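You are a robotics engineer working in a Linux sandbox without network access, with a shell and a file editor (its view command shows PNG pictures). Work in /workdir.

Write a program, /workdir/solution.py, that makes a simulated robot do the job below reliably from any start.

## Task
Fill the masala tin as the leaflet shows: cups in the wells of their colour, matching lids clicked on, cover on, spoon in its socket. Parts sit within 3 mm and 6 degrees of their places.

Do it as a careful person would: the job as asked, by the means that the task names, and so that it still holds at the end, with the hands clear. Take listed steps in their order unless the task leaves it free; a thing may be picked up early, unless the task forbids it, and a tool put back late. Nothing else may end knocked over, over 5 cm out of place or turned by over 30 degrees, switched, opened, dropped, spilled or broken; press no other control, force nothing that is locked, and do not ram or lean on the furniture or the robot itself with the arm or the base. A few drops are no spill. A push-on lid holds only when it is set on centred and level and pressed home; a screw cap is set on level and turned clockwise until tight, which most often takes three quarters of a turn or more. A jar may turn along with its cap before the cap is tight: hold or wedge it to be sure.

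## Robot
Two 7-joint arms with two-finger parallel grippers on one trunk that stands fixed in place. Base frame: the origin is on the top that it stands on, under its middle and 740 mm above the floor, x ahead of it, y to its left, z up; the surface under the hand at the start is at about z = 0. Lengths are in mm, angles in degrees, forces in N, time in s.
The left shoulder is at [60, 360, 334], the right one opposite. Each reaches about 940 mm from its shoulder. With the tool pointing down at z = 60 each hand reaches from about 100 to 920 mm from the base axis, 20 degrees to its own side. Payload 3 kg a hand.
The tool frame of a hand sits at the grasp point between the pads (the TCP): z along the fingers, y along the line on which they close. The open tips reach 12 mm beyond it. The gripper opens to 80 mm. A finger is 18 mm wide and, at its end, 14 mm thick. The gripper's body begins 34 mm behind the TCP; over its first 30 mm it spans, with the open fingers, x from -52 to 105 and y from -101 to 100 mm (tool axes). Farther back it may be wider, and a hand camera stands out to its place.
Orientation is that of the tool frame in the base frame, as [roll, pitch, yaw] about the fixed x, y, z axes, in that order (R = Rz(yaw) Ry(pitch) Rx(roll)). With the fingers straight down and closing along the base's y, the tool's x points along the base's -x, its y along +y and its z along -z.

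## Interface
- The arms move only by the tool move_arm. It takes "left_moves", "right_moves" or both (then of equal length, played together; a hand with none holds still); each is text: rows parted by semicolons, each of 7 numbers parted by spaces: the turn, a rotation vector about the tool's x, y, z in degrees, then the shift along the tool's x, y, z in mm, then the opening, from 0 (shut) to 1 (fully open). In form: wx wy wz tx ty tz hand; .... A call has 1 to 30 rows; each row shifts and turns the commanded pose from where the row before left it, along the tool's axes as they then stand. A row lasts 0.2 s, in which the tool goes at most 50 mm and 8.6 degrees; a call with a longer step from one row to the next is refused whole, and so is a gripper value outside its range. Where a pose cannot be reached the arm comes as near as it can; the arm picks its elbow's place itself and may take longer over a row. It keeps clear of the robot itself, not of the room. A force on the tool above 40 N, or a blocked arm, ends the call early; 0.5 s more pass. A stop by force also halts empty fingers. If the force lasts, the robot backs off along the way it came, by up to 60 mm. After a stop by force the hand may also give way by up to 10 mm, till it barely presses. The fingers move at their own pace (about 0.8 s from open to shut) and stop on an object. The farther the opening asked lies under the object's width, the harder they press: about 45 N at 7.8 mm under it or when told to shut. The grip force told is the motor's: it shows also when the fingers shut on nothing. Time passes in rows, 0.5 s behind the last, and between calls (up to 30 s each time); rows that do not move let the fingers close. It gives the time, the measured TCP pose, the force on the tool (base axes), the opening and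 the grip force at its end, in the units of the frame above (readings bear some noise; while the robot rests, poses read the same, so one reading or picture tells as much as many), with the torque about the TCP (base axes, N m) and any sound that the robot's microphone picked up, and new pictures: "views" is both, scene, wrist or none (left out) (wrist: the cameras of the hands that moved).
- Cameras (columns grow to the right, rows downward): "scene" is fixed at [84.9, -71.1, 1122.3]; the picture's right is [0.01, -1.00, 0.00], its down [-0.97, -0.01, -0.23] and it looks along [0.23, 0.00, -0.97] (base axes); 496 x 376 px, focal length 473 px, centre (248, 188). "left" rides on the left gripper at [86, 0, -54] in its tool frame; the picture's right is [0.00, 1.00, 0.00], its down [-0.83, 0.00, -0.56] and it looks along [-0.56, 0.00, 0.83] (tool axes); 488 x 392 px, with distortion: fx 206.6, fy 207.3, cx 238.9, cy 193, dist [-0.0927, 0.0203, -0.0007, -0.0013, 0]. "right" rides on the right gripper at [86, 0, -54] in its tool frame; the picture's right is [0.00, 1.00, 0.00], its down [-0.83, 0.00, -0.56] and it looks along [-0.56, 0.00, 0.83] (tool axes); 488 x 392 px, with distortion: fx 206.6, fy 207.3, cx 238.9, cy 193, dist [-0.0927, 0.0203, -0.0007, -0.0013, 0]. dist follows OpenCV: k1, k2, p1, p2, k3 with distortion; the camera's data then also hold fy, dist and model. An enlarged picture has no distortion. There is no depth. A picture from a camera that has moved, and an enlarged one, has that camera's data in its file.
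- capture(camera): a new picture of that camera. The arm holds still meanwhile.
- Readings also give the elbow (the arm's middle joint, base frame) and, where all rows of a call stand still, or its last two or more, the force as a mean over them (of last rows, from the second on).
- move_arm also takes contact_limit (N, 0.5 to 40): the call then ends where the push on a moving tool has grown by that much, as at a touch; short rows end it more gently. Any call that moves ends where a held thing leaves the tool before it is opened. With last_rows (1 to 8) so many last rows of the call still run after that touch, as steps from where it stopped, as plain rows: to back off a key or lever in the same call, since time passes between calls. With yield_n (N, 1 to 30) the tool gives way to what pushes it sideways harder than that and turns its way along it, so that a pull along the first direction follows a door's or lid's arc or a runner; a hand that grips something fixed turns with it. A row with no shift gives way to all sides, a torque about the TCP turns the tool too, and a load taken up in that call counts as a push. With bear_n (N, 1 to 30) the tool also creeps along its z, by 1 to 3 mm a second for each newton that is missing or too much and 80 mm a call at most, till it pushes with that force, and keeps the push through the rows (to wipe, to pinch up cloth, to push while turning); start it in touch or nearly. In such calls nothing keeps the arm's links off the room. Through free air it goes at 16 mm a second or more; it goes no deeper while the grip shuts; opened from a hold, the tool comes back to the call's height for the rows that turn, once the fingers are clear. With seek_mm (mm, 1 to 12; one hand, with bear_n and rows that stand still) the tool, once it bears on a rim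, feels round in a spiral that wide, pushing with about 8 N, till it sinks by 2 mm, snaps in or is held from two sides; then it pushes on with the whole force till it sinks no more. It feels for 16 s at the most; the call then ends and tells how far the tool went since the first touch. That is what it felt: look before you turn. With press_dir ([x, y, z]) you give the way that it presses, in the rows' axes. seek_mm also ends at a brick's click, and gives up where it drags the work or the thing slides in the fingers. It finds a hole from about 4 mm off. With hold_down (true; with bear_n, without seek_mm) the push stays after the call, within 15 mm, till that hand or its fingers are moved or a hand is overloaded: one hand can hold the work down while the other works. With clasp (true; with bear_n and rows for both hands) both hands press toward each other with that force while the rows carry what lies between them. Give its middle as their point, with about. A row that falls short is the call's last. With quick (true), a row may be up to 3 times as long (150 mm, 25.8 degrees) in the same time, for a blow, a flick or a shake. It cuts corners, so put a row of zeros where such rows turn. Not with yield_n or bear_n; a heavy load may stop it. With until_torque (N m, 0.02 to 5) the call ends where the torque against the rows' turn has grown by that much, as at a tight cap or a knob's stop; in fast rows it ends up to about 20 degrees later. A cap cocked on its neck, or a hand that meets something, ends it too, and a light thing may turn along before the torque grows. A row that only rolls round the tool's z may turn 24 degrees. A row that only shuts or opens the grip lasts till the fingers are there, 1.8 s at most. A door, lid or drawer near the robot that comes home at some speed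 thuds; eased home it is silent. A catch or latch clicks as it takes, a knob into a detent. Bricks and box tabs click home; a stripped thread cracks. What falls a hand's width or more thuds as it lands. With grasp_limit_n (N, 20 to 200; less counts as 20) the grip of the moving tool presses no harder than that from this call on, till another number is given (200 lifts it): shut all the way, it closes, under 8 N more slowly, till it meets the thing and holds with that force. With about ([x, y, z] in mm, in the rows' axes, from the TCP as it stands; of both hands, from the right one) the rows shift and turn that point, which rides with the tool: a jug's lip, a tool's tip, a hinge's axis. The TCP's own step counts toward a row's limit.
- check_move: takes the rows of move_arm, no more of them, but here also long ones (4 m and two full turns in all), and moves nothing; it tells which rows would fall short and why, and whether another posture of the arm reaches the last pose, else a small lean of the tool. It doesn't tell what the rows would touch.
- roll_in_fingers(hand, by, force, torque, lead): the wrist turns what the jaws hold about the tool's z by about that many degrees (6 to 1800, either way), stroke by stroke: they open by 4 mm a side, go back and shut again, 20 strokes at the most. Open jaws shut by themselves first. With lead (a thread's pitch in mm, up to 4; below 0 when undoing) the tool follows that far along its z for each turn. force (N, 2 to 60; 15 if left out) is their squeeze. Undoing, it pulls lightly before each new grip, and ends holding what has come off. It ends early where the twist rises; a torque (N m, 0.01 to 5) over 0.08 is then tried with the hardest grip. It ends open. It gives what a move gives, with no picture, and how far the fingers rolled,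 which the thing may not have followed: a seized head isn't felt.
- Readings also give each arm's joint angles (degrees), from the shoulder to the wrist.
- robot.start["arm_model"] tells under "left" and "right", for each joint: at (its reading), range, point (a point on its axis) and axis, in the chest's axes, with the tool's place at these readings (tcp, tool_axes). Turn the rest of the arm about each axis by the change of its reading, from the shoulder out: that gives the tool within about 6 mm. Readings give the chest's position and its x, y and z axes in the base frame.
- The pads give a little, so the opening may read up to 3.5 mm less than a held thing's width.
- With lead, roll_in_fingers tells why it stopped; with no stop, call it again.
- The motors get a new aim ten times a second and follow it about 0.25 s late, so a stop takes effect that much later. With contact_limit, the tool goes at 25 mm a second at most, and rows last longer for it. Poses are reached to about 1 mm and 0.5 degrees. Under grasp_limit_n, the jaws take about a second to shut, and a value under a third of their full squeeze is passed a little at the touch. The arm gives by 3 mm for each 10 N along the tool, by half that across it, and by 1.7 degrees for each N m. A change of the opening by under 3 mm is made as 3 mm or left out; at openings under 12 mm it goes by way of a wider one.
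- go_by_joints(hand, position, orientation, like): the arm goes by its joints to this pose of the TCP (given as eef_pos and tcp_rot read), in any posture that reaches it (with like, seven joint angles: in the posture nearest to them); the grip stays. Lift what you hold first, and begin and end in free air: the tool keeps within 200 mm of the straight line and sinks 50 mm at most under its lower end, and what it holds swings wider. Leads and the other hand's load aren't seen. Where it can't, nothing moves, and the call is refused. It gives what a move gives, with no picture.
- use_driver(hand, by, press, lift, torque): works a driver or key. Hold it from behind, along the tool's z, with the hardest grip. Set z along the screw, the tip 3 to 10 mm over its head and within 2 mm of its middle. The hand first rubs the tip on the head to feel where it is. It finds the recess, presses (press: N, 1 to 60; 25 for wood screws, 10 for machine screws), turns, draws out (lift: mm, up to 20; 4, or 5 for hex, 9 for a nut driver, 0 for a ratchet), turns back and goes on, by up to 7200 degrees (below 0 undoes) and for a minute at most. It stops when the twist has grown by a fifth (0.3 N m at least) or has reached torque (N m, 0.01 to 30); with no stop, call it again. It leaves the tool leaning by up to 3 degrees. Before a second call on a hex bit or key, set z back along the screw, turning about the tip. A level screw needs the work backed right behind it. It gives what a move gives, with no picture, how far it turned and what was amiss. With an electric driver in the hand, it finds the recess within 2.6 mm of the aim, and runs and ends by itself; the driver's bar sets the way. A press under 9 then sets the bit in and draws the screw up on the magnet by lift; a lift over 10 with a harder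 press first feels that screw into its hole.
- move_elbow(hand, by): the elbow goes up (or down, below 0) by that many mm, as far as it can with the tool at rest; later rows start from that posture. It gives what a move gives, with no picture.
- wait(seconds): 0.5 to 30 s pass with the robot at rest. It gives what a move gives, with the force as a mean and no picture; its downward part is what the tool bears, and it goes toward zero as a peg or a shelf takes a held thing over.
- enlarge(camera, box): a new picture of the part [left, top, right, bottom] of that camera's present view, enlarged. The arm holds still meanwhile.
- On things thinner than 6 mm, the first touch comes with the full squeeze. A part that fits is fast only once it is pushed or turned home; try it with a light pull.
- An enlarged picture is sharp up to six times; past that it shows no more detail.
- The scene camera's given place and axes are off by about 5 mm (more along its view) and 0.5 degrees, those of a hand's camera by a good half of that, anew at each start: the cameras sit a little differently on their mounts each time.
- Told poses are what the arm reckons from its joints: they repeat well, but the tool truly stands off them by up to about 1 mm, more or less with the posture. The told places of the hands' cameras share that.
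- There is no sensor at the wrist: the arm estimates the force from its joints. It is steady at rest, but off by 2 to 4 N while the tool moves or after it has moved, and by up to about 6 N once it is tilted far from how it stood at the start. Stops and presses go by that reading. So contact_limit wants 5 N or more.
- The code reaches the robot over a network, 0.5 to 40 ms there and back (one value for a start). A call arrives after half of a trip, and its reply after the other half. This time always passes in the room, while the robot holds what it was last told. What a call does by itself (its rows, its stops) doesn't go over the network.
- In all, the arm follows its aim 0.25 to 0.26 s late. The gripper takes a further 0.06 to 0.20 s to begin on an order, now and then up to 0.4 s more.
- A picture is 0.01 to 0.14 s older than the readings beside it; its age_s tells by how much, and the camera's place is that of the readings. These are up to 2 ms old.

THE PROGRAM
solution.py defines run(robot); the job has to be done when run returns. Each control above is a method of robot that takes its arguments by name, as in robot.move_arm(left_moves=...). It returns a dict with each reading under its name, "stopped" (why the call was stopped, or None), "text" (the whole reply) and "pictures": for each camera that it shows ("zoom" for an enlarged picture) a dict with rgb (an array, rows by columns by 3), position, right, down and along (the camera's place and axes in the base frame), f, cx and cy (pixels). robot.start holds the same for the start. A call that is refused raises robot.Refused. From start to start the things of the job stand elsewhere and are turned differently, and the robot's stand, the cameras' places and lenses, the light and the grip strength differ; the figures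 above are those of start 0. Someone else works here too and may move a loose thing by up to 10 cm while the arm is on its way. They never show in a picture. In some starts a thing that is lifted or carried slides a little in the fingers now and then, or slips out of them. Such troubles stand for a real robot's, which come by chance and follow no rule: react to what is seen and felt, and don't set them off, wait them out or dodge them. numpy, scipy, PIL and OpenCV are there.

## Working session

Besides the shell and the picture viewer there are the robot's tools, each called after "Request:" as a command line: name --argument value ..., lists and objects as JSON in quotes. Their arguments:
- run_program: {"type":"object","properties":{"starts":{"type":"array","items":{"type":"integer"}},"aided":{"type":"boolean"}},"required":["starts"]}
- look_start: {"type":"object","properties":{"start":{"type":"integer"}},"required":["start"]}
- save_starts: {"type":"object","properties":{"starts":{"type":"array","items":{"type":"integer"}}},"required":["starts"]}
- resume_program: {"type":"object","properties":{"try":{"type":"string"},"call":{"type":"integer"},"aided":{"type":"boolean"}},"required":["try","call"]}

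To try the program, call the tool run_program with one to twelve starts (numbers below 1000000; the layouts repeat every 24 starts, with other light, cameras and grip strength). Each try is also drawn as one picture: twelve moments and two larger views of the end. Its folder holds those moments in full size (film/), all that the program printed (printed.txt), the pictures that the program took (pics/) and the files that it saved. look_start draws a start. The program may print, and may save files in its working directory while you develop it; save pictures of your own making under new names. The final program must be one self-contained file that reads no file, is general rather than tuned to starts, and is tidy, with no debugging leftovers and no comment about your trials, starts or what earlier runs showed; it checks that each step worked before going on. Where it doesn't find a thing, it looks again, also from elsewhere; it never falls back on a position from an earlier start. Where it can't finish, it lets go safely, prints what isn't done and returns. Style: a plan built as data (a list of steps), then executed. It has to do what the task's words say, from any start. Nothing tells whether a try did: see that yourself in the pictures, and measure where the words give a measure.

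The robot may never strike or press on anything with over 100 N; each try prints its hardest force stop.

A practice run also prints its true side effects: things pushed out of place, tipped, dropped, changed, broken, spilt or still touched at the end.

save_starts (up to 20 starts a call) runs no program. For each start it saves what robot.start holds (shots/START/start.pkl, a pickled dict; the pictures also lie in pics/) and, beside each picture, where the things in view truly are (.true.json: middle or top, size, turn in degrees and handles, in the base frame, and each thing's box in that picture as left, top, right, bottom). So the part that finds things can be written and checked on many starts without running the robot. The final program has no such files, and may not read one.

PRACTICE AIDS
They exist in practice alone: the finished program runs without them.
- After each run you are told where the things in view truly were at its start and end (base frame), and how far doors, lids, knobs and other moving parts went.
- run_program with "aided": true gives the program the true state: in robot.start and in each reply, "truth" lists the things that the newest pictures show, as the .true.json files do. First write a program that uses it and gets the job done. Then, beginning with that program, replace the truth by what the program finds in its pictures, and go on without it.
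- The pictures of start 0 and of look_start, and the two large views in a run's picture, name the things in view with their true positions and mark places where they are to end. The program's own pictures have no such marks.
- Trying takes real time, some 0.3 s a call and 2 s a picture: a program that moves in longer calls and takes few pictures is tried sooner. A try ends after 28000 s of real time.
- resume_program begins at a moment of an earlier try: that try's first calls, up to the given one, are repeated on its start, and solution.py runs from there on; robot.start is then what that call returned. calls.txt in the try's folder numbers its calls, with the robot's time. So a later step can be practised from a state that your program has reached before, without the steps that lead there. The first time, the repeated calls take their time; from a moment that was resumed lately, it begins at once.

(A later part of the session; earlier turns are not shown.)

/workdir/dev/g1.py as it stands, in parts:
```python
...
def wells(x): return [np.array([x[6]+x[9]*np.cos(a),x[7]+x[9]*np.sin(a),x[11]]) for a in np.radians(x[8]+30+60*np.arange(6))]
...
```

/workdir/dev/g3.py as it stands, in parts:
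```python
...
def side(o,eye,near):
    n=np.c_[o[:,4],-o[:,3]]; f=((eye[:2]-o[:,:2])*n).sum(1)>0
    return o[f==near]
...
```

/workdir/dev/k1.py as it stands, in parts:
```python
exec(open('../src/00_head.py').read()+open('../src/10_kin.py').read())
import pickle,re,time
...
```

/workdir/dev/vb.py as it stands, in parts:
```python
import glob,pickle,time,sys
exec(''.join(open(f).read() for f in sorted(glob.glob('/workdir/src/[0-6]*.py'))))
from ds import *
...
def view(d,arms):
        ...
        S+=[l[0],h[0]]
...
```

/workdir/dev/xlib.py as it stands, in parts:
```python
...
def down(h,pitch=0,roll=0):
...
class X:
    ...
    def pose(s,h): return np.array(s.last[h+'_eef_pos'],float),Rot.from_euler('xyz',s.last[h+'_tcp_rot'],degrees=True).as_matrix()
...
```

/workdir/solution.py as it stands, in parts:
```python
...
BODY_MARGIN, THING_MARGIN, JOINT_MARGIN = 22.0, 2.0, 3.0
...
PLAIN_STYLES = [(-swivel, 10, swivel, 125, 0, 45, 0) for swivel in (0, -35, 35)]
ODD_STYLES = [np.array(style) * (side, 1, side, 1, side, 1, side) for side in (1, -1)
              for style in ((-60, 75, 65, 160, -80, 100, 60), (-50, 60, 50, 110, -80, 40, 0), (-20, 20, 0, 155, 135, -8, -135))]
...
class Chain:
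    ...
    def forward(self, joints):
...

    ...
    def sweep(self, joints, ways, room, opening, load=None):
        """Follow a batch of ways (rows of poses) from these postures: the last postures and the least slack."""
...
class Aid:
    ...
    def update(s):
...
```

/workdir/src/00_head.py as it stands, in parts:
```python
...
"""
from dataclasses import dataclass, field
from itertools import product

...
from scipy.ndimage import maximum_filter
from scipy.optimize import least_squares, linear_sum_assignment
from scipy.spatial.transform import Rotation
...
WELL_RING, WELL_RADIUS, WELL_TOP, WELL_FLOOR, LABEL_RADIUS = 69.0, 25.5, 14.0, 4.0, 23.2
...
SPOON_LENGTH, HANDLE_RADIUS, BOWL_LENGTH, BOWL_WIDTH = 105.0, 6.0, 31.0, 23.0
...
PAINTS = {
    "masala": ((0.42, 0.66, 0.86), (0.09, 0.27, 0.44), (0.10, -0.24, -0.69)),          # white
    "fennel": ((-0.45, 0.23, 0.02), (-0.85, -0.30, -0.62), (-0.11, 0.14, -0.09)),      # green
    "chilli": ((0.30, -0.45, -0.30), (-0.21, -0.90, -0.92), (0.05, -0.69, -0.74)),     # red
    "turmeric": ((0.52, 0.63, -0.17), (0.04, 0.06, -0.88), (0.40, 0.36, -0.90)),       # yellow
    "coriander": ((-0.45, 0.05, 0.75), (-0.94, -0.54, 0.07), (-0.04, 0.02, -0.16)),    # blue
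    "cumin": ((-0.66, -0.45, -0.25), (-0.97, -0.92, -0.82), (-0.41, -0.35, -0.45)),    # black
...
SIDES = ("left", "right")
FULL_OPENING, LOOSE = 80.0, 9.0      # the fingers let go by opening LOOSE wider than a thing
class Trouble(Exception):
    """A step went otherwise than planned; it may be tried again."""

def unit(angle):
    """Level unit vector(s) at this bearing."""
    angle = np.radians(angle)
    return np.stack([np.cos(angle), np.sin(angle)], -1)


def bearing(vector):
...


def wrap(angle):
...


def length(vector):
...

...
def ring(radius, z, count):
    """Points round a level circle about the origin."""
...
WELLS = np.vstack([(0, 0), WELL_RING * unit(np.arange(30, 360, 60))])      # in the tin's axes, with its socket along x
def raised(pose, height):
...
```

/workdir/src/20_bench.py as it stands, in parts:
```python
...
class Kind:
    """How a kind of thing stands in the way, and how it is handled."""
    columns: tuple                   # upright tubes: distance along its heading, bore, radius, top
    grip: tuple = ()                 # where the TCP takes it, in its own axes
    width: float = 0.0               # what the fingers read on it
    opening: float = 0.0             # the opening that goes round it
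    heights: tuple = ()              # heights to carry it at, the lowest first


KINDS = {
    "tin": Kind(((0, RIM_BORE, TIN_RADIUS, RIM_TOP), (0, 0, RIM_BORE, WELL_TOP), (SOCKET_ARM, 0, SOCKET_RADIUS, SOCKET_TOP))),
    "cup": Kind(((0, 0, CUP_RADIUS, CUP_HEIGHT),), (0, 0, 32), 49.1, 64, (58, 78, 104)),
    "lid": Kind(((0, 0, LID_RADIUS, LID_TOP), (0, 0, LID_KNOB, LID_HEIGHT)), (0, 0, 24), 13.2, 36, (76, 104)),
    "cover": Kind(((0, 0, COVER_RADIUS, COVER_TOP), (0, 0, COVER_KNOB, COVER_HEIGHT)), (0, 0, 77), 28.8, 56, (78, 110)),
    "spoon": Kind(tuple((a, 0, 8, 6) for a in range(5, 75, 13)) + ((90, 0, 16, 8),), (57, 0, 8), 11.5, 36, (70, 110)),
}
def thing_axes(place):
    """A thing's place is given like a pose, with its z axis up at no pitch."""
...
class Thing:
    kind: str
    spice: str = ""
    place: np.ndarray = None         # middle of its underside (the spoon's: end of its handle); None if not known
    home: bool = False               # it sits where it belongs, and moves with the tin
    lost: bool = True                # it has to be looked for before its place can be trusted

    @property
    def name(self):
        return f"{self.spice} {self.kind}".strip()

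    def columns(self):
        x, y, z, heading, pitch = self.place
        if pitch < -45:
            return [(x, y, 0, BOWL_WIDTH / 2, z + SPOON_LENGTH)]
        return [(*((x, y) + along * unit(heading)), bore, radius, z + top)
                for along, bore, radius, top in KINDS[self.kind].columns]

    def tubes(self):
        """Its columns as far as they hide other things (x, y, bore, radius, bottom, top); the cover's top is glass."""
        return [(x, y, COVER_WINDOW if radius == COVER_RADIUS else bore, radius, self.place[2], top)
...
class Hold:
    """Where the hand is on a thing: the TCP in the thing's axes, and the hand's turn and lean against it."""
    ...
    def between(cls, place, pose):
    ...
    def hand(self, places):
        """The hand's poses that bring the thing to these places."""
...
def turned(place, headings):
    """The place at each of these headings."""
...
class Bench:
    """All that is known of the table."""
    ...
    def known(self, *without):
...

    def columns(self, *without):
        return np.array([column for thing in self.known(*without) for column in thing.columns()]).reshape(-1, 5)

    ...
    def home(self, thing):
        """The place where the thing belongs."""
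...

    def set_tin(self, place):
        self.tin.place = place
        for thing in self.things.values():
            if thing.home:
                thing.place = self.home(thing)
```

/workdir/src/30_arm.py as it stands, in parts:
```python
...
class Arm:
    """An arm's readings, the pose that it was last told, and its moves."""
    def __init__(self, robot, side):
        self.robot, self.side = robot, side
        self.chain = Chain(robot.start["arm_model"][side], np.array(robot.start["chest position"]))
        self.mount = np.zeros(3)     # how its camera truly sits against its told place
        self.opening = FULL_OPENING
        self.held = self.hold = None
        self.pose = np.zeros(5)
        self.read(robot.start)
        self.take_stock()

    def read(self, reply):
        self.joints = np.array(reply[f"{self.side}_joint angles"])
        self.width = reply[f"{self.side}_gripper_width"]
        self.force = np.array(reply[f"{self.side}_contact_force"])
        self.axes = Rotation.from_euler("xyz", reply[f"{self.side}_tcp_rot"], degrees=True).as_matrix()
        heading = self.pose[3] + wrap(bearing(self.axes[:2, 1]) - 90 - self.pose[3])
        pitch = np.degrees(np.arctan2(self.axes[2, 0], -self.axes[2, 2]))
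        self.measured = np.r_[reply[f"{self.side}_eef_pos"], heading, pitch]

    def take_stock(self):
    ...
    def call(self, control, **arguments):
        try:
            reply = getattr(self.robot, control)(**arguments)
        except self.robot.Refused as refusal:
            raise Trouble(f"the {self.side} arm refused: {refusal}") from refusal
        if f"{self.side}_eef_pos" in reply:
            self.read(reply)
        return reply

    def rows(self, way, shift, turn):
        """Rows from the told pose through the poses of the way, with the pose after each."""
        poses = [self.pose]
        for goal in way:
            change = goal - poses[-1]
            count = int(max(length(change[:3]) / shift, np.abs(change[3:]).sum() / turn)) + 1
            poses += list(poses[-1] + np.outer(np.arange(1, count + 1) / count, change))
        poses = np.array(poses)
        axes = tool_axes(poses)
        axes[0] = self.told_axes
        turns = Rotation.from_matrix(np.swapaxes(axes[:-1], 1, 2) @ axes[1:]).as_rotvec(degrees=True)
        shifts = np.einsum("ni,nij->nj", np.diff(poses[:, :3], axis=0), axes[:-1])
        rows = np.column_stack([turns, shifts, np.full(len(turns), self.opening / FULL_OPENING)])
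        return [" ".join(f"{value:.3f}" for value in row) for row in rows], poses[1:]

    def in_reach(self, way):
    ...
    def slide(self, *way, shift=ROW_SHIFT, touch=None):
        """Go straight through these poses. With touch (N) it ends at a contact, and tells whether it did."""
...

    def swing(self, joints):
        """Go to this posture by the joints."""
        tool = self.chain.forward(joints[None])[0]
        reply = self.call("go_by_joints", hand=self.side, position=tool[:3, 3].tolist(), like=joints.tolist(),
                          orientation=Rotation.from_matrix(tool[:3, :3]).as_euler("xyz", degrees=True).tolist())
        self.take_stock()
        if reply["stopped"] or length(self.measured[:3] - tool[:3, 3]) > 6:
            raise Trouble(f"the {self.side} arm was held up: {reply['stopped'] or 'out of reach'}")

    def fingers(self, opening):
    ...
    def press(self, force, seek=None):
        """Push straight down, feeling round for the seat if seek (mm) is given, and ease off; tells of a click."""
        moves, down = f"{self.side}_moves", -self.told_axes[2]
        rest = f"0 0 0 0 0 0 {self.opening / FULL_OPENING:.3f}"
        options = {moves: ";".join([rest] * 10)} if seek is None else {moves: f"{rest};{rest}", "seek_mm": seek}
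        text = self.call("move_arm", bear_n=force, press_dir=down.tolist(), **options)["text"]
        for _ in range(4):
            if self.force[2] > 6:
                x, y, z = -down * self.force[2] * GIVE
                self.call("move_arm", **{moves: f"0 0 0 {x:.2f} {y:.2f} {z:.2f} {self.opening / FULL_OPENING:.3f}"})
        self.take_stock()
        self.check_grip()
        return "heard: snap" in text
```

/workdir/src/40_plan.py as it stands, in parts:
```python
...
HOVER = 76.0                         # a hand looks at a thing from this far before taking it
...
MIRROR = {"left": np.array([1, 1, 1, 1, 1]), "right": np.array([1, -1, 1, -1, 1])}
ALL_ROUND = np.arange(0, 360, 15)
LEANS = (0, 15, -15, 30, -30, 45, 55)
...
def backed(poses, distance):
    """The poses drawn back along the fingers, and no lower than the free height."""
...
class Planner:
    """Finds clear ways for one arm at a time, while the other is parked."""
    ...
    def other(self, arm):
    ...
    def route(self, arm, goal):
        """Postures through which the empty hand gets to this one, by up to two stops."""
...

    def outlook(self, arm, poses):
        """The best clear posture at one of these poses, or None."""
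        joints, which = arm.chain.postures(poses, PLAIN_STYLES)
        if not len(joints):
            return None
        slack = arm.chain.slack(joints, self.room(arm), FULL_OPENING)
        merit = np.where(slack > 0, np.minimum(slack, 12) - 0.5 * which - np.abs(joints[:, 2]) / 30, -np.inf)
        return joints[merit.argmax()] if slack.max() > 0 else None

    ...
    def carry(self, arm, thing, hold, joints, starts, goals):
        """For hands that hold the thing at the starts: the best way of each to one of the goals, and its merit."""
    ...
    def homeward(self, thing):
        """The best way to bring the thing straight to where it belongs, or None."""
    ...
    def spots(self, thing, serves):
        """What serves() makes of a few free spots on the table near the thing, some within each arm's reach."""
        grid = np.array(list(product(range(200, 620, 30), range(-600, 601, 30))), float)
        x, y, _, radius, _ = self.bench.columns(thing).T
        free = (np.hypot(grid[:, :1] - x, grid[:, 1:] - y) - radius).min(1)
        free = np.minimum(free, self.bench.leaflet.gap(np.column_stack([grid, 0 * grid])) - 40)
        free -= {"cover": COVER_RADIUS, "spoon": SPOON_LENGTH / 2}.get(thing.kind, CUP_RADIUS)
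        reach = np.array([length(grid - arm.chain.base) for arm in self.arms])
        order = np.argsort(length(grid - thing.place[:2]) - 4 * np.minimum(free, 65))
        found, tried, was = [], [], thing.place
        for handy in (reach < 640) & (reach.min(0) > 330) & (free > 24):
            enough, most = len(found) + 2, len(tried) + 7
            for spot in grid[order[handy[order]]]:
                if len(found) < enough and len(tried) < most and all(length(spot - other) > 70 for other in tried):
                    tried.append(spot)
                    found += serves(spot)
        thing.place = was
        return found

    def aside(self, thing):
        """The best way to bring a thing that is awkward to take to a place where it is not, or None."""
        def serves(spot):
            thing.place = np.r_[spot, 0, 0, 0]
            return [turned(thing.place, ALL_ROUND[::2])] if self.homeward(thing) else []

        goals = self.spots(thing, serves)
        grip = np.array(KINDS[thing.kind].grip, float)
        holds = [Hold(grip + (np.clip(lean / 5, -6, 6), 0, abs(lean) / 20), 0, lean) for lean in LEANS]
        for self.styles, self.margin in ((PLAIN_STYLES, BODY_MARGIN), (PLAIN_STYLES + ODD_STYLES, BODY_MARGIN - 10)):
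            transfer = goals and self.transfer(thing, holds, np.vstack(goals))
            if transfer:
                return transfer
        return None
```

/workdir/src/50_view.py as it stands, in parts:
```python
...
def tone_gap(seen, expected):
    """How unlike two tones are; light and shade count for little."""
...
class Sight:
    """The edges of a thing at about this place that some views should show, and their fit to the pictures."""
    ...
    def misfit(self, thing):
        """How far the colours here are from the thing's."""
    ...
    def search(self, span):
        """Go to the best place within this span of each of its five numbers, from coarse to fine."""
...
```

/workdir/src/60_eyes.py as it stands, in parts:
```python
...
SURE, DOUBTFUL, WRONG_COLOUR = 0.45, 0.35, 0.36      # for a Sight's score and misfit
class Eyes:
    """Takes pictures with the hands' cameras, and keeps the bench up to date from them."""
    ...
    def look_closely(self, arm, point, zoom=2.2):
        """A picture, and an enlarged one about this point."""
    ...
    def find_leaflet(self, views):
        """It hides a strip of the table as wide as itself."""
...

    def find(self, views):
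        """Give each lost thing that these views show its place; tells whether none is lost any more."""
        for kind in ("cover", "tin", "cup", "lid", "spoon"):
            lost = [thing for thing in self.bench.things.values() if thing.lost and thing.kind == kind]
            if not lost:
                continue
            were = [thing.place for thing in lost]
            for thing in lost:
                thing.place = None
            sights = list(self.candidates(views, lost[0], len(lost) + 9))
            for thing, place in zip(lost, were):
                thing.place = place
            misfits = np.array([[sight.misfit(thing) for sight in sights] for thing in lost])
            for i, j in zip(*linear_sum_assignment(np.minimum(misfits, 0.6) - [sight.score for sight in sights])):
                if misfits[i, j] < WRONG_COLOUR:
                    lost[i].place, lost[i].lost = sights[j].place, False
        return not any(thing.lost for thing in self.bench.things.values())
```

```bash
cd /workdir && python3 - <<'E'
s=open('src/00_head.py').read()
s=s.replace('''def unit(angle):''','''class Refusal(Trouble):
    """The robot refused a call, and nothing moved."""


def unit(angle):''',1)
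open('src/00_head.py','w').write(s)

s=open('src/20_bench.py').read()
s=s.replace('''    heights: tuple = ()              # heights to carry it at, the lowest first
''','''    heights: tuple = ()              # heights to carry it at, the lowest first
    entry: float = 0.0               # how far it sinks into its seat
''')
s=s.replace("(58, 78, 104))","(58, 78, 104), 10)").replace("(76, 104))","(76, 104), 7)").replace("(78, 110))","(78, 110), 15)").replace("36, (70, 110))","36, (70, 110), 32)")
s=s.replace('''    def set_tin(self, place):
        self.tin.place = place
''','''    def finished(self):
        """A bench on which only the spoon is still to be put away."""
        bench = Bench()
        bench.leaflet, bench.things["cover"].home = self.leaflet, True
        bench.set_tin(self.tin.place)
        return bench

    def set_tin(self, place):
        self.tin.place = place * (1, 1, 0, 1, 0)
''')
open('src/20_bench.py','w').write(s)

s=open('src/30_arm.py').read()
s=s.replace('''            raise Trouble(f"the {self.side} arm refused''','''            raise Refusal(f"the {self.side} arm refused''')
s=s.replace('''            self.read(reply)
        return reply
''','''            self.read(reply)
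        self.snapped |= "heard: snap" in reply["text"]
        return reply
''')
s=s.replace('''        self.held = self.hold = None
''','''        self.held = self.hold = None
        self.snapped = False
''')
s=s.replace('''and ease off; tells of a click."""''','''and ease off."""''').replace('''        text = self.call("move_arm", bear_n=force, press_dir=down.tolist(), **options)["text"]''','''        self.call("move_arm", bear_n=force, press_dir=down.tolist(), **options)''').replace('''        return "heard: snap" in text
''','')
s=s.replace('''    def rows(self, way, shift, turn):''','''    def unwound(self, poses):
        """The poses with whole turns added, so that the first has about the hand's heading."""
        return poses + (0, 0, 0, 360 * np.round((self.pose[3] - np.atleast_2d(poses)[0, 3]) / 360), 0)

    def rows(self, way, shift, turn):''')
s=s.replace('''        heading = self.pose[3] + wrap(bearing(self.axes[:2, 1]) - 90 - self.pose[3])
        pitch = np.degrees(np.arctan2(self.axes[2, 0], -self.axes[2, 2]))
        self.measured = np.r_[reply[f"{self.side}_eef_pos"], heading, pitch]
''','''        self.measured = self.unwound(pose_of(reply[f"{self.side}_eef_pos"], self.axes))
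''')
open('src/30_arm.py','w').write(s)

s=open('src/00_head.py').read()
s=s.rstrip('\n')+'''


def pose_of(position, axes):
    return np.r_[position, bearing(axes[:2, 1]) - 90, np.degrees(np.arctan2(axes[2, 0], -axes[2, 2]))]


'''
open('src/00_head.py','w').write(s)

s=open('src/40_plan.py').read()
s=s.replace('''    def outlook(self, arm, poses):''','''    def beeline(self, arm, goal):
        """Poses through which the empty hand slides to about this posture."""
        tool = arm.chain.forward(goal[None])[0]
        end = arm.unwound(pose_of(tool[:3, 3], tool[:3, :3]))
        ends = [end + (0, 0, 0, turn, 0) for turn in (0, -360, 360)]
        ways = np.array([[arm.pose, np.maximum((arm.pose + end) / 2, (x, -1e4, z, -1e4, -90)), end]
                         for end in ends for x, z in ((0, 0), (300, 200), (400, 300))])
        joints, slack = arm.chain.sweep(arm.joints, ways, self.room(arm, parked=False), arm.opening)
        if slack.max() < -5:
            raise Trouble(f"no clear way for the {arm.side} arm")
        return ways[np.where(slack < -5, -np.inf, slack - np.abs(joints - goal).max(1) / 5).argmax(), 1:]

    def outlook(self, arm, poses):''')
i=s.index('    def aside(self')
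s=s[:i]+'''    def resting_places(self, thing, spot):
        if thing.kind == "spoon":
            return np.array([np.r_[spot - SPOON_LENGTH / 2 * unit(turn), HANDLE_RADIUS, turn, 0] for turn in ALL_ROUND[::3]])
        return turned(np.r_[spot, 0, 0, 0], ALL_ROUND[::2])

    @contextmanager
    def supposing(self, **changes):
        """Plan with another bench, other styles or another margin for a while."""
        were = {name: getattr(self, name) for name in changes}
        vars(self).update(changes)
        try:
            yield
        finally:
            vars(self).update(were)

    def is_handy(self, thing):
        """It can be brought straight home from where it is, when its turn comes."""
        with self.supposing(bench=self.bench.finished() if thing.kind == "spoon" else self.bench):
            transfer = self.homeward(thing)
        return transfer is not None and transfer.merit > (20 if thing.kind == "spoon" else -np.inf)

    def aside(self, thing):
        """The best way to bring a thing that is awkward to take to a place where it is not, or None."""
        def serves(spot):
            places = self.resting_places(thing, spot)
            tried = places if thing.kind == "spoon" else places[:1]
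            good = [place for place in tried if self.is_handy(replace(thing, place=place))]
            return [np.array(good) if thing.kind == "spoon" else places] if good else []

        with self.supposing(bench=self.bench.without(thing)):
            goals = self.spots(thing, serves)
        grip = np.array(KINDS[thing.kind].grip, float)
        if thing.kind == "spoon":
            holds = [Hold(grip + (along, 0, 0), turn, lean) for lean in (0, 15, 30, 45) for along in (0, -30) for turn in (0, 180)]
        else:
            holds = [Hold(grip + (np.clip(lean / 5, -6, 6), 0, abs(lean) / 20), 0, lean) for lean in LEANS]
        for styles, margin in ((PLAIN_STYLES, BODY_MARGIN), (PLAIN_STYLES + ODD_STYLES, BODY_MARGIN - 10)):
            with self.supposing(styles=styles, margin=margin):
                transfer = goals and self.transfer(thing, holds, np.vstack(goals))
            if transfer:
                return transfer
        return None


'''
s=s.replace("        found, tried, was = [], [], thing.place\n","        found, tried = [], []\n").replace("        thing.place = was\n","")
open('src/40_plan.py','w').write(s)

s=open('src/20_bench.py').read()
s=s.replace('''    def finished(self):''','''    def without(self, thing):
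        bench = copy(self)
        bench.things = {name: other for name, other in self.things.items() if other is not thing}
        return bench

    def finished(self):''')
open('src/20_bench.py','w').write(s)
s=open('src/00_head.py').read()
s=s.replace("from dataclasses import dataclass, field\n","from contextlib import contextmanager\nfrom copy import copy\nfrom dataclasses import dataclass, replace\n").replace("import least_squares, linear","import linear")
open('src/00_head.py','w').write(s)

s=open('src/60_eyes.py').read()
s=s.rstrip('\n')+'''

    def calibrate(self, arm, views):
        """Seen from several sides the tin has to stand in one place, which tells how the arm's camera is mounted."""
        sights = [self.sight([view], self.bench.tin).search((9, 9, 9, 4, 0)).refine((10, 10, 10, 5, 0)) for view in views]
        good = [(view, sight) for view, sight in zip(views, sights) if sight.score > DOUBTFUL]
        if len(good) >= 3:
            rates = np.vstack([np.column_stack([-view.axes.T, np.eye(3)[:, :2]]) for view, _ in good])
            seen = np.hstack([sight.place[:3] for _, sight in good])
            solution = np.linalg.lstsq(rates, seen, rcond=None)[0]
            if np.abs(rates @ solution - seen).max() < 2:
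                arm.mount = arm.mount + solution[:3]
                self.bench.set_tin(np.r_[solution[3:], 0, np.median([sight.place[3] for _, sight in good]), 0])
                return
        self.bench.tin.lost = True
        raise Trouble("the tin isn't where it was")

    def find_socket(self, views):
        """The wells repeat every sixth of a turn; the socket tells which way the tin faces."""
        tin = self.bench.tin
        self.bench.set_tin(max(turned(tin.place, tin.place[3] + np.arange(0, 360, 60)),
                               key=lambda place: self.sight(views, tin, place, "socket").search((3, 3, 0, 0, 0)).score))

    def read_wells(self, views):
        """Tell each spice's well by the colour of its label."""
        tin, label = self.bench.tin.place, np.vstack([ring(radius, WELL_FLOOR, 12) for radius in (8, 14)])
        tones = [np.median(np.vstack([view.tones(tin[:3] + (label + (*well, 0)) @ thing_axes(tin).T) for view in views]), 0)
                 for well in WELLS]
        gaps = [[tone_gap(tone, paints[0]) for tone in tones] for paints in PAINTS.values()]
        self.bench.wells = dict(zip(PAINTS, WELLS[linear_sum_assignment(gaps)[1]]))

    def confirm(self, views, thing, span=8):
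        """Look for a thing about where it should be, and note its exact place; tells whether it is there."""
        turn = {"spoon": 8, "tin": 4}.get(thing.kind, 0)
        sight = self.sight(views, thing).search((span, span, 0, turn, 0)).refine((5, 5, 0, turn, 0))
        thing.lost = sight.score < (DOUBTFUL if turn else SURE) or sight.misfit(thing) > WRONG_COLOUR + 0.2
        if not thing.lost:
            thing.place = sight.place
            self.bench.set_tin(self.bench.tin.place)
        return not thing.lost

    def review(self, views, target):
        """Make sure of a thing that is to be taken, and of the loose things in plain view round it."""
        eye = views[0].eye
        for thing in self.bench.known(self.bench.tin):
            plain = (not thing.home and length((thing.place - target.place)[:2]) < 170
                     and length(thing.place[:2] - eye[:2]) < 1.2 * eye[2] and self.sight(views, thing).share > 0.85)
            if thing is target or plain:
                self.confirm(views, thing)
        lost = [thing.name for thing in self.bench.things.values() if thing.lost]
        if lost:
            raise Trouble(f"not where it was: {', '.join(lost)}")

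    def in_hand(self, views, arm):
        """See how the thing sits in the fingers: as it was taken, unless it has clearly slid."""
        thing = arm.held
        taken = Sight(views, thing.kind, thing.place).search((4, 4, 0, 0, 0)).refine((3, 3, 0.5, 0, 0.7))
        slid = Sight(views, thing.kind, thing.place).search((10, 10, 10, 0, 16)).refine((3, 3, 3, 0, 5))
        sight = slid if slid.score > taken.score + 0.07 else taken
        if sight.score < DOUBTFUL - 0.05:
            raise Trouble(f"the {thing.name} sits badly in the fingers")
        thing.place = sight.place
        arm.hold = Hold.between(thing.place, arm.measured)


'''
open('src/60_eyes.py','w').write(s)
E
cat > src/70_job.py <<'E'
# -------------------------------------------------------------------- the job

# Rounds of places to look at the table from, for the left hand: x, y, z, the headings that will do, pitch.
SURVEYS = [
    [(410, 130, 340, (0,), 0), (410, 130, 340, (0,), 34), (410, 480, 340, (0,), 34)],
    [(x, y, 260, (180, 135, 225, 90, 270, 0), 0) for x, y in ((250, 100), (250, 600), (480, 350), (480, 0))],
    [(x, y, 200, (270, 90, 315, 45, 180, 0), 15) for x, y in ((200, 50), (350, 300), (450, 560), (200, 620), (450, 100))],
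]
TOUCH = 8.0                          # N at which a careful descent ends
ATTEMPTS = 8


class Job:
    """The steps of the plan, and the moves that they are made of."""

    def __init__(self, robot):
        self.arms = [Arm(robot, side) for side in SIDES]
        self.bench = Bench()
        self.planner = Planner(self.arms, self.bench)
        self.eyes = Eyes(self.arms, self.bench)

    # ---- getting about with an empty hand

    def travel(self, arm, goal):
        for posture in self.planner.route(arm, goal):
            try:
                arm.swing(posture)
            except Refusal:
                arm.slide(*self.planner.beeline(arm, posture))

    def park(self, arm):
        if np.abs(arm.joints - self.planner.parked[arm]).max() > 10:
            self.travel(arm, self.planner.parked[arm])

    def go(self, arm, posture):
        self.park(self.planner.other(arm))
        self.travel(arm, posture)

    def peek(self, arm, poses):
        """A list with a view from one of these poses; it is empty if none can be reached."""
        posture = self.planner.outlook(arm, np.array(poses, float))
        if posture is None:
            return []
        self.go(arm, posture)
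        return [self.eyes.look(arm)]

    def survey(self, stations):
        views = []
        for arm in self.arms:
            self.park(self.planner.other(arm))
            arm.fingers(FULL_OPENING)
            for x, y, z, headings, pitch in stations:
                views += self.peek(arm, [(x, y, z, heading, pitch) * MIRROR[arm.side] for heading in headings])
        return views

    def look_round(self, arm, point, headings=(0, 90, 180, 270), height=130):
        """Views of a point from these sides."""
        return [view for heading in headings for view in self.peek(
            arm, [(*(point[:2] - 20 * unit(heading + turn)), height + rise, heading + turn, 0)
                  for rise in (0, 50, 100) for turn in (0, 20, -20)])]

    def find_lost(self, views=()):
        """Look for what is lost in these views, then from more and more places."""
        if self.eyes.find(views) if views else not self.bench.lost():
            return
        for stations in SURVEYS:
            if self.eyes.find(self.survey(stations)):
                return
        raise Trouble(f"not found: {', '.join(thing.name for thing in self.bench.lost())}")

    # ---- taking and leaving things

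    def take(self, thing, transfer):
        """Look at the thing from close by, grip it and lift it; gives the rest of the way."""
        arm, hold, kind = transfer.arm, transfer.hold, KINDS[thing.kind]
        self.planner.failed.append((arm, hold.hand(turned(thing.place, [transfer.heading]))[0]))
        self.park(self.planner.other(arm))
        arm.fingers(kind.opening)
        self.go(arm, transfer.posture)
        self.eyes.review(self.eyes.look_closely(arm, thing.middle, kind.zoom), thing)

        place = thing.place if thing.kind == "spoon" else turned(thing.place, [transfer.heading])[0]
        grasp, way = arm.unwound(hold.hand(place)), arm.unwound(transfer.way)
        way[0, [0, 1, 3]] = grasp[[0, 1, 3]]
        descent = [backed(grasp, HOVER), grasp]
        if not self.planner.is_clear(arm, descent, thing, kind.opening) or not arm.in_reach([*descent, *way[:-1]]):
            raise Trouble(f"no room to take the {thing.name} that way")
        arm.slide(descent[0])
        arm.way_out = descent[0]
        if arm.slide(grasp, touch=TOUCH):
            thing.lost = True
            raise Trouble(f"the hand met something over the {thing.name}")
        arm.fingers(0)
        if abs(arm.width - kind.width) > 3:
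            thing.lost = True
            arm.fingers(kind.opening)
            raise Trouble(f"the {thing.name} wasn't between the fingers")
        self.planner.failed.pop()
        arm.held, arm.hold, arm.way_out = thing, Hold.between(place, arm.measured), None
        arm.hold.offset[1] = 0
        arm.slide(way[0], shift=25)
        return way[1:]

    def let_go(self, arm):
        thing, arm.held = arm.held, None
        thing.place = arm.hold.place(arm.measured)
        arm.way_out = backed(arm.pose, 0 if thing.place[4] > -45 else 50)
        arm.way_out[2] = max(arm.way_out[2], arm.pose[2] + 30)
        arm.fingers(KINDS[thing.kind].width + LOOSE)
        arm.withdraw()

    def set_down(self, arm, way):
        """Bring what the hand holds along the way to its end, and leave it on the table there."""
        thing, goal = arm.held, way[-1]
        arm.slide(*way[:-1])
        arm.slide(raised(goal, 16), shift=20)
        if not arm.slide(raised(goal, -5), shift=3, touch=6) or arm.measured[2] > goal[2] + 11:
            raise Trouble(f"the {thing.name} didn't come to rest on the table")
        self.let_go(arm)
        thing.place[[2, 4]] = HANDLE_RADIUS * (thing.kind == "spoon"), 0

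    def shift_aside(self, thing):
        transfer = self.planner.aside(thing)
        if transfer is None:
            self.planner.failed.clear()
            raise Trouble(f"no way to take the {thing.name}")
        self.set_down(transfer.arm, self.take(thing, transfer))

    # ---- seating things

    def aim(self, arm):
        """With the thing held over its seat, look at both; gives the hand's pose that seats it."""
        thing, tin = arm.held, self.bench.tin
        heading = arm.hold.place(arm.measured)[3]
        seat = raised(self.bench.home(thing), KINDS[thing.kind].entry)
        views = self.eyes.look_closely(arm, (seat[:3] + arm.hold.place(arm.measured)[:3]) / 2, min(2.2, KINDS[thing.kind].zoom))
        self.eyes.in_hand(views, arm)
        if not self.eyes.confirm(views, tin):
            raise Trouble("the tin isn't where it was")
        goal = turned(self.bench.home(thing), [heading])[0]
        if thing.kind == "lid":
            cup = self.bench.things[f"{thing.spice} cup"]
            sight = self.eyes.sight(views, cup).search((3, 3, 0, 0, 0)).refine((2, 2, 1, 0, 0))
            goal[:2] = (goal[:2] + sight.place[:2]) / 2
        elif thing.kind == "spoon":
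            goal[:2] += self.eyes.sight(views, tin, kind="socket").refine((2, 2, 0, 0, 0)).place[:2] - tin.place[:2]
        return arm.hold.hand(goal)

    def lower_in(self, arm, goal):
        """Bring the held thing down into its seat, feeling for it if need be; tells whether it went home."""
        kind = arm.held.kind
        entry, lid = KINDS[kind].entry, kind == "lid"
        arm.slide(np.r_[goal[:2], arm.pose[2], goal[3:]], raised(goal, entry + 12), shift=20)
        arm.slide(raised(goal, entry + 4), shift=10)
        arm.snapped = False
        arm.slide(raised(goal, -3), shift=2.5, touch=TOUCH)
        if arm.measured[2] > goal[2] + 3:
            arm.press(28 if lid else 12, seek=5)
        for force in (28, 34):
            if lid and not arm.snapped and arm.measured[2] < goal[2] + 3:
                arm.press(force)
        return arm.snapped if lid else arm.measured[2] < goal[2] + 1.8

    def is_home(self, views, thing):
        sight = self.eyes.sight(views, thing).search((3, 3, 0, 0, 0)).refine((2, 2, 0, 0, 0))
        return sight.score > DOUBTFUL and length((sight.place - thing.place)[:2]) < 3

    # ---- the steps

    def draw_back(self):
        for arm in self.arms:
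            arm.slide(np.array([min(arm.pose[0], 440), arm.pose[1], 340, 0, 0]))

    def study(self):
        """Find the leaflet and the tin, calibrate both cameras on the tin, then find all the parts."""
        views = self.survey(SURVEYS[0])
        self.eyes.find_leaflet(views)
        self.eyes.find(views, ("cover", "tin"))
        if self.bench.tin.lost:
            raise Trouble("the tin wasn't found")
        close = []
        for arm in self.arms:
            sides = self.look_round(arm, self.bench.tin.place)
            self.eyes.calibrate(arm, sides)
            close += sides
        self.eyes.find_socket(close)
        self.eyes.read_wells(close)
        self.bench.things["cover"].lost = True
        self.find_lost(views + close[::2])

    def lay_ready(self, name):
        """Lay a thing where it can still be taken when the tin is full."""
        thing = self.bench.things[name]
        self.find_lost()
        if not self.planner.is_handy(thing):
            self.shift_aside(thing)

    def seat(self, name):
        thing = self.bench.things[name]
        self.find_lost()
        for _ in range(3):
            transfer = self.planner.homeward(thing)
            if transfer:
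                break
            self.shift_aside(thing)
        else:
            raise Trouble(f"no way to bring the {name} home")
        arm = transfer.arm
        arm.slide(*self.take(thing, transfer)[:-1])
        for _ in range(3):
            goal = self.aim(arm)
            if self.lower_in(arm, goal):
                break
            arm.slide(raised(goal, KINDS[thing.kind].heights[0] - self.bench.home(thing)[2]), shift=10)
        else:
            raise Trouble(f"the {name} wouldn't go home")
        self.let_go(arm)
        if thing.kind == "spoon":
            self.spoon_heading = thing.place[3]
        thing.home = True
        self.bench.set_tin(self.bench.tin.place)
        if thing.kind != "spoon":
            views = [self.eyes.look(arm)]
            if not (self.eyes.confirm(views, self.bench.tin, 12) and self.is_home(views, thing)):
                thing.home, thing.lost = False, True
                raise Trouble(f"the {name} doesn't sit right")

    def clear_away(self):
        for arm in self.arms:
            self.park(arm)

    # ---- when a step has failed

    def recover(self):
        """Leave both hands empty and in free air."""
        for arm in self.arms:
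            if arm.held and abs(arm.width - KINDS[arm.held.kind].width) > 5:
                arm.held.place, arm.held.lost, arm.held = None, True, None
                arm.way_out = raised(arm.pose, max(10, 150 - arm.pose[2]))
            elif arm.held:
                self.set_down(arm, self.planner.put_away(arm))
            arm.withdraw()


LEAFLET_CUPS = ("masala", "fennel", "chilli", "turmeric", "coriander", "cumin", "mustard")
LEAFLET_LIDS = ("fennel", "chilli", "turmeric", "masala", "coriander", "cumin", "mustard")

PLAN = [
    ("draw the hands back", Job.draw_back),
    ("find the parts", Job.study),
    ("lay the spoon ready", Job.lay_ready, "spoon"),
    *((f"{spice} cup into its well", Job.seat, f"{spice} cup") for spice in LEAFLET_CUPS),
    *((f"{spice} lid onto its cup", Job.seat, f"{spice} lid") for spice in LEAFLET_LIDS),
    ("cover onto the tin", Job.seat, "cover"),
    ("spoon into its socket", Job.seat, "spoon"),
    ("hands clear", Job.clear_away),
]


def attempt(job, title, step, *arguments):
    """Do a step, trying again after trouble; tells whether it got done."""
    for _ in range(ATTEMPTS):
        try:
            job.recover()
            step(job, *arguments)
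            return True
        except Trouble as trouble:
            print(f"{title}: {trouble}")
    return False


def run(robot):
    job = Job(robot)
    for done, step in enumerate(PLAN):
        if not attempt(job, *step):
            attempt(job, "hands clear", Job.clear_away)
            print("Not done:", "; ".join(title for title, *_ in PLAN[done:]))
            return
    print("The masala tin is filled and closed.")
E
python3 - <<'E'
import os; os.chdir('/workdir')
s=open('src/20_bench.py').read()
s=s.replace('''    entry: float = 0.0               # how far it sinks into its seat
''','''    entry: float = 0.0               # how far it sinks into its seat
    zoom: float = 2.0                # how much a close look at it is enlarged
''').replace("104), 10)","104), 10, 3)").replace("104), 7)","104), 7, 3)").replace("110), 15)","110), 15, 1.5)")
s=s.replace('''    def columns(self):
        x, y''','''    @property
    def middle(self):
        return self.place[:3] + thing_axes(self.place) @ KINDS[self.kind].grip

    def columns(self):
        x, y''')
s=s.replace('''    def columns(self, *without):''','''    def lost(self):
        return [thing for thing in self.things.values() if thing.lost]

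    def columns(self, *without):''')
open('src/20_bench.py','w').write(s)
s=open('src/30_arm.py').read()
s=s.replace('''        self.snapped = False
''','''        self.snapped = False
        self.way_out = None          # while the hand is down among the things: where it goes back to
''')
s=s.replace('''    def swing(self, joints):''','''    def withdraw(self):
        if self.way_out is not None:
            self.slide(self.way_out, shift=20)
            self.way_out = None

    def swing(self, joints):''')
open('src/30_arm.py','w').write(s)
s=open('src/40_plan.py').read()
s=s.replace('''    def outlook(self, arm, poses):''','''    def is_clear(self, arm, way, thing, opening):
        """The hand can slide through these poses, by what is known now."""
        room = replace(self.room(arm, thing), margin=0)
        return arm.chain.sweep(arm.joints, np.array([[arm.pose, *way]]), room, opening)[1][0] > -5

    def outlook(self, arm, poses):''')
s=s.rstrip('\n')+'''

    def put_away(self, arm):
        """A way on which the hand brings what it holds to a free spot on the table."""
        thing = arm.held
        thing.place = arm.hold.place(arm.measured)
        goals = np.vstack(self.spots(thing, lambda spot: [self.resting_places(thing, spot)]))
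        ways, merits = self.carry(arm, thing, arm.hold, arm.joints[None], arm.pose[None], goals)
        if not np.isfinite(merits[0]):
            raise Trouble(f"nowhere to put the {thing.name} down")
        return ways[0]


'''
open('src/40_plan.py','w').write(s)
s=open('src/60_eyes.py').read()
s=s.replace('''    def find(self, views):
        """Give each lost thing that these views show its place; tells whether none is lost any more."""
        for kind in ("cover", "tin", "cup", "lid", "spoon"):
            lost = [thing for thing in self.bench.things.values() if thing.lost and thing.kind == kind]
''','''    def find(self, views, kinds=("cover", "tin", "cup", "lid", "spoon")):
        """Give each lost thing that these views show its place; tells whether none is lost any more."""
        for kind in kinds:
            lost = [thing for thing in self.bench.lost() if thing.kind == kind]
''').replace("return not any(thing.lost for thing in self.bench.things.values())","return not self.bench.lost()")
s=s.replace('''        lost = [thing.name for thing in self.bench.things.values() if thing.lost]
        if lost:
            raise Trouble(f"not where it was: {', '.join(lost)}")''','''        if self.bench.lost():
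            moved = ", ".join(thing.name for thing in self.bench.lost())
            self.find(views[:1])
            raise Trouble(f"not where it was: {moved}")''')
open('src/60_eyes.py','w').write(s)
E
cat > dev/dbg.py <<'E'


# ==== debug wrapper
import pickle, time, traceback
def log(*a):
    s=' '.join(str(np.round(x,1).tolist()).replace(', ',',') if isinstance(x,np.ndarray) else (f'{x:.2f}' if isinstance(x,(float,np.floating)) else str(x)) for x in a)
    open('log.txt','a').write(s+'\n')
def extra(r): return [l for l in r['text'].split('\n') if not l.startswith(('t:','left_','right_','chest','left joints','right joints','pictures'))]
TRUTH={}; SEEN=[]; JOB=[]; NPIC=[0]; T0=[0]
NAME={'masala tin base':'tin','masala tin cover':'cover','spice spoon':'spoon'}
def true_place(n):
    t=TRUTH.get(n)
    if t is None or n not in SEEN: return None
    c=np.array(t['centre'][:2])
    if n=='tin': return np.r_[c-14.5*unit(t['yaw']),0,t['yaw'],0]
    return np.r_[c,t['foot_top_z'][0],t['yaw'],t['tilt']]
def err(t):
    p=true_place(t.name)
    if p is None or t.place is None: return '?'
    q=t.place[:3].copy()
    if t.kind=='spoon': q=q+thing_axes(t.place)@(52.5,0,0); return f"{np.round(q-TRUTH['spoon']['centre'],1)} tilt {p[4]} yaw {p[3]}"
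    return f'{np.round(q-p[:3],1)} tilt {p[4]:.0f}'
_call=Arm.call
def call(self,control,**k):
    try: r=_call(self,control,**k)
    except Refusal as e: log('##  REFUSED',control,e,k.get('position','')); raise
    T0[0]=r.get('t',T0[0])
    if 'truth' in r and r.get('pictures'):
        t=r['truth']; t=t['things'] if isinstance(t,dict) else t
        TRUTH.update({NAME.get(x['name'],x['name']):x for x in t}); SEEN[:]=[NAME.get(x['name'],x['name']) for x in t]
    if control in('move_arm','go_by_joints'):
        log('     ',self.side[0],control[:4],r['t'],self.measured,'F',self.force,'w',self.width,{a:b for a,b in k.items() if a in('contact_limit','bear_n','seek_mm')} or '',extra(r) or '')
    if control in('capture','enlarge'): self.pic=list(r['pictures'].values())[0]
    return r
Arm.call=call
_look=Eyes.look
def look(self,arm,box=None):
    v=_look(self,arm,box); q=dict(arm.pic); q['rgb']=cv2.imencode('.png',q['rgb'])[1]; b=self.bench
    with open('d.pkl','ab') as f: pickle.dump(dict(n=NPIC[0],t=T0[0],tag=STEP[0],zoom=box is not None,side=arm.side,pose=arm.measured,axes=arm.axes,width=arm.width,joints=[a.joints for a in self.arms],pic=q,spheres=v.spheres,cast=v.cast,mounts=[a.mount for a in self.arms],truth=dict(TRUTH),seen=list(SEEN),held=arm.held and arm.held.name,hold=arm.hold and (arm.hold.offset,arm.hold.turn,arm.hold.lean),things={n:(None if t.place is None else t.place.copy(),t.home,t.lost) for n,t in b.things.items()},wells=b.wells,leaflet=(b.leaflet.foot,b.leaflet.along,b.leaflet.half)),f)
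    log('      pic',NPIC[0]); NPIC[0]+=1
    return v
Eyes.look=look
STEP=['']
def wrapm(cls,name,after=None,before=None):
    f=getattr(cls,name)
    def g(self,*a,**k):
        pre=before(self,*a) if before else None
        t0=time.process_time(); r=f(self,*a,**k)
        if after: after(self,r,pre,time.process_time()-t0,*a)
        return r
    setattr(cls,name,g)
LAST=[]
_refine=Sight.refine
def refine(self,spread): r=_refine(self,spread); LAST.append(self); del LAST[:-3]; return r
Sight.refine=refine
wrapm(Eyes,'find',lambda s,r,pre,dt,*a: log('#  find',r,f'{dt:.0f}s',[f'{t.name}:'+('LOST' if t.lost else f'{t.place[:3].round()} {err(t)}' if len(pre)<4 else err(t)[:-7]) for t in pre]),lambda s,*a:s.bench.lost())
wrapm(Eyes,'calibrate',lambda s,r,pre,dt,arm,v: log('#  calib',arm.side,len(v),arm.mount,s.bench.tin.place,err(s.bench.tin)))
wrapm(Eyes,'read_wells',lambda s,r,pre,dt,v: log('#  wells',s.bench.tin.place,true_place('tin'),{k:int(round(bearing(w))) for k,w in s.bench.wells.items()},s.bench.leaflet))
wrapm(Eyes,'confirm',lambda s,r,pre,dt,v,t,*a: log('   ' if r else '## ','confirm',t.name,r,LAST[-1].score,LAST[-1].misfit(t),'by',(LAST[-1].place-pre)[:4],'err',err(t)),lambda s,v,t,*a:t.place.copy())
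wrapm(Eyes,'in_hand',lambda s,r,pre,dt,v,arm: log('## SLID' if LAST[-1].score>LAST[-2].score+.07 else '   ','in hand',[round(x.score,2) for x in LAST[-2:]],(arm.held.place-pre),'err',err(arm.held)),lambda s,v,arm:arm.held.place.copy())
wrapm(Job,'take',None,lambda s,t,tr: log('#  take',t.name,tr.arm.side,t.place,'lean',tr.hold.lean,'turn',tr.hold.turn,'h',tr.heading,'merit',tr.merit,'to',tr.way[-1]))
wrapm(Job,'lower_in',lambda s,r,pre,dt,arm,goal: log('#  lower',r,'dz',(arm.measured-goal)[2],'dxy',(arm.measured-goal)[:2],'snap',arm.snapped))
wrapm(Job,'is_home',lambda s,r,pre,dt,v,t: log('#  ' if r else '## ','is_home',t.name,r,LAST[-1].score,(LAST[-1].place-t.place)[:2],'err',err(t)))
for _n in ('homeward','aside','is_handy','put_away'): wrapm(Planner,_n,lambda s,r,pre,dt,*a,_n=_n: dt>6 and log('   plan',_n,f'{dt:.0f}s',r is not None))
_attempt=attempt
def attempt(job,title,step,*a):
    STEP[0]=title; log('# STEP',title,T0[0]); JOB[:]=[job]
    return _attempt(job,title,step,*a)
_print=print
def print(*a): log('## PRINT',T0[0],*a); _print(*a)
_run=run
def run(robot):
    try: _run(robot)
    except Exception: log('## CRASH',traceback.format_exc()); raise
    log('# END',T0[0],[f'{t.name}:{err(t)}' for t in JOB[0].bench.things.values() if t.kind in('spoon','cover','tin')])
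E
cat > dev/mk.sh <<'E'
#!/bin/bash
cd /workdir; cat src/[0-9]*.py "$@" > solution.py; python3 -m pyflakes solution.py 2>/dev/null | head; python3 -c "import solution"; rm -rf __pycache__
E
cat > dev/x1.py <<'E'
def close(job):
    t=job.bench.things['spoon']; p=job.bench.home(t); log('# heading',job.spoon_heading,job.bench.tin.place)
    for a in job.arms[1:]:
        for h in (0,90,180,270):
            if job.look_round(a,p,(h,),150): job.eyes.look_closely(a,p[:3]+(0,0,80),4); log('# spoon',TRUTH['spoon'])
PLAN[3:]=[PLAN[-3],PLAN[-2],('close',close)]
E
dev/mk.sh dev/dbg.py dev/x1.py
```

```text
(no output)
```

Request:
run_program --starts '[5,20]' --aided true

```text
start 5: the program ran to its end; ended at 88 s after 38 calls; force stops 0; side effects: none; picture: runs/016_start5/film.png
truly, at the start (base frame, mm): masala tin base middle [344.0, 97.0, 18.0], turned -90.0 degrees; masala cup middle [554.0, 447.0, 21.0], turned -94.0 degrees; turmeric cup middle [118.0, 121.0, 21.0], turned 73.0 degrees; chilli cup middle [287.0, 281.0, 21.0], turned -175.0 degrees; fennel cup middle [458.0, 480.0, 21.0], turned 112.0 degrees; mustard cup middle [463.0, 560.0, 21.0], turned 17.0 degrees; cumin cup middle [509.0, 344.0, 21.0], turned 95.0 degrees; masala tin cover middle [429.0, -240.0, 43.0], turned -161.0 degrees; spice spoon middle [506.0, 68.0, 6.0], turned -172.0 degrees; masala lid middle [115.0, -187.0, 12.0], turned 59.0 degrees; turmeric lid middle [315.0, 434.0, 12.0], turned 158.0 degrees; fennel lid middle [195.0, -352.0, 12.0], turned -139.0 degrees; mustard lid middle [290.0, 541.0, 12.0], turned -163.0 degrees; cumin lid middle [92.0, 11.0, 12.0], turned -23.0 degrees; coriander lid middle [377.0, 303.0, 12.0], turned 146.0 degrees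; leaflet middle [711.0, 129.0, 133.0], turned -89.0 degrees
truly, at the end (base frame, mm): masala tin base middle [344.0, 97.0, 18.0], turned -90.0 degrees; masala cup middle [554.0, 447.0, 21.0], turned -94.0 degrees; turmeric cup middle [118.0, 121.0, 21.0], turned 73.0 degrees; chilli cup middle [287.0, 281.0, 21.0], turned -175.0 degrees; fennel cup middle [458.0, 480.0, 21.0], turned 112.0 degrees; mustard cup middle [463.0, 560.0, 21.0], turned 17.0 degrees; cumin cup middle [509.0, 344.0, 21.0], turned 95.0 degrees; masala tin cover middle [429.0, -240.0, 43.0], turned -161.0 degrees; spice spoon middle [506.0, 68.0, 6.0], turned -172.0 degrees; masala lid middle [115.0, -187.0, 12.0], turned 59.0 degrees; turmeric lid middle [315.0, 434.0, 12.0], turned 158.0 degrees; fennel lid middle [195.0, -352.0, 12.0], turned -139.0 degrees; mustard lid middle [290.0, 541.0, 12.0], turned -163.0 degrees; cumin lid middle [92.0, 11.0, 12.0], turned -23.0 degrees; coriander lid middle [377.0, 303.0, 12.0], turned 146.0 degrees
lay the spoon ready: no way to take the spoon
lay the spoon ready: no way to take the spoon
lay the spoon ready: no way to take the spoon
lay the spoon ready: no way to take the spoon
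lay the spoon ready: no way to take the spoon
lay the spoon ready: no way to take the spoon
lay the spoon ready: no way to take the spoon
lay the spoon ready: no way to take the spoon
Not done: lay the spoon ready; cover onto the tin; spoon into its socket; close

start 20: the program ran to its end; ended at 255 s after 149 calls; force stops 0; side effects: md spoon on the floor; picture: runs/016_start20/film.png
truly, at the start (base frame, mm): masala tin base middle [370.0, -96.0, 18.0], turned -92.0 degrees; masala cup middle [535.0, 82.0, 21.0], turned -176.0 degrees; turmeric cup middle [43.0, 234.0, 21.0], turned 156.0 degrees; chilli cup middle [374.0, 338.0, 21.0], turned 109.0 degrees; fennel cup middle [201.0, 213.0, 21.0], turned -69.0 degrees; mustard cup middle [421.0, 182.0, 21.0], turned -46.0 degrees; cumin cup middle [533.0, 354.0, 21.0], turned 18.0 degrees; coriander cup middle [425.0, 92.0, 21.0], turned 116.0 degrees; masala tin cover middle [444.0, -492.0, 43.0], turned -119.0 degrees; spice spoon middle [549.0, -43.0, 6.0], turned 169.0 degrees; masala lid middle [433.0, -280.0, 12.0], turned -97.0 degrees; turmeric lid middle [292.0, 208.0, 12.0], turned -126.0 degrees; chilli lid middle [167.0, -27.0, 12.0], turned -107.0 degrees; fennel lid middle [206.0, -298.0, 12.0], turned -77.0 degrees; mustard lid middle [183.0, 114.0, 12.0], turned 113.0 degrees; cumin lid middle [135.0, -162.0, 12.0], turned 93.0 degrees
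truly, at the end (base frame, mm): masala tin base middle [370.0, -96.0, 18.0], turned -92.0 degrees; masala cup middle [535.0, 82.0, 21.0], turned -176.0 degrees; turmeric cup middle [43.0, 234.0, 21.0], turned 156.0 degrees; chilli cup middle [374.0, 338.0, 21.0], turned 109.0 degrees; fennel cup middle [201.0, 213.0, 21.0], turned -69.0 degrees; mustard cup middle [421.0, 182.0, 21.0], turned -46.0 degrees; cumin cup middle [533.0, 354.0, 21.0], turned 18.0 degrees; coriander cup middle [425.0, 92.0, 21.0], turned 116.0 degrees; masala tin cover middle [371.0, -81.0, 59.0], turned -120.0 degrees; masala lid middle [433.0, -280.0, 12.0], turned -97.0 degrees; turmeric lid middle [292.0, 208.0, 12.0], turned -126.0 degrees; chilli lid middle [167.0, -27.0, 12.0], turned -107.0 degrees; fennel lid middle [206.0, -298.0, 12.0], turned -77.0 degrees; mustard lid middle [183.0, 114.0, 12.0], turned 113.0 degrees; cumin lid middle [135.0, -162.0, 12.0], turned 93.0 degrees; coriander lid middle [264.0, 115.0, 12.0], turned 69.0 degrees
spoon into its socket: no room to take the spoon that way
spoon into its socket: no room to take the spoon that way
spoon into its socket: no room to take the spoon that way
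spoon into its socket: not where it was: spoon
spoon into its socket: not where it was: spoon
spoon into its socket: no way to take the spoon
spoon into its socket: no way to take the spoon
spoon into its socket: no way to take the spoon
Not done: spoon into its socket; close
```

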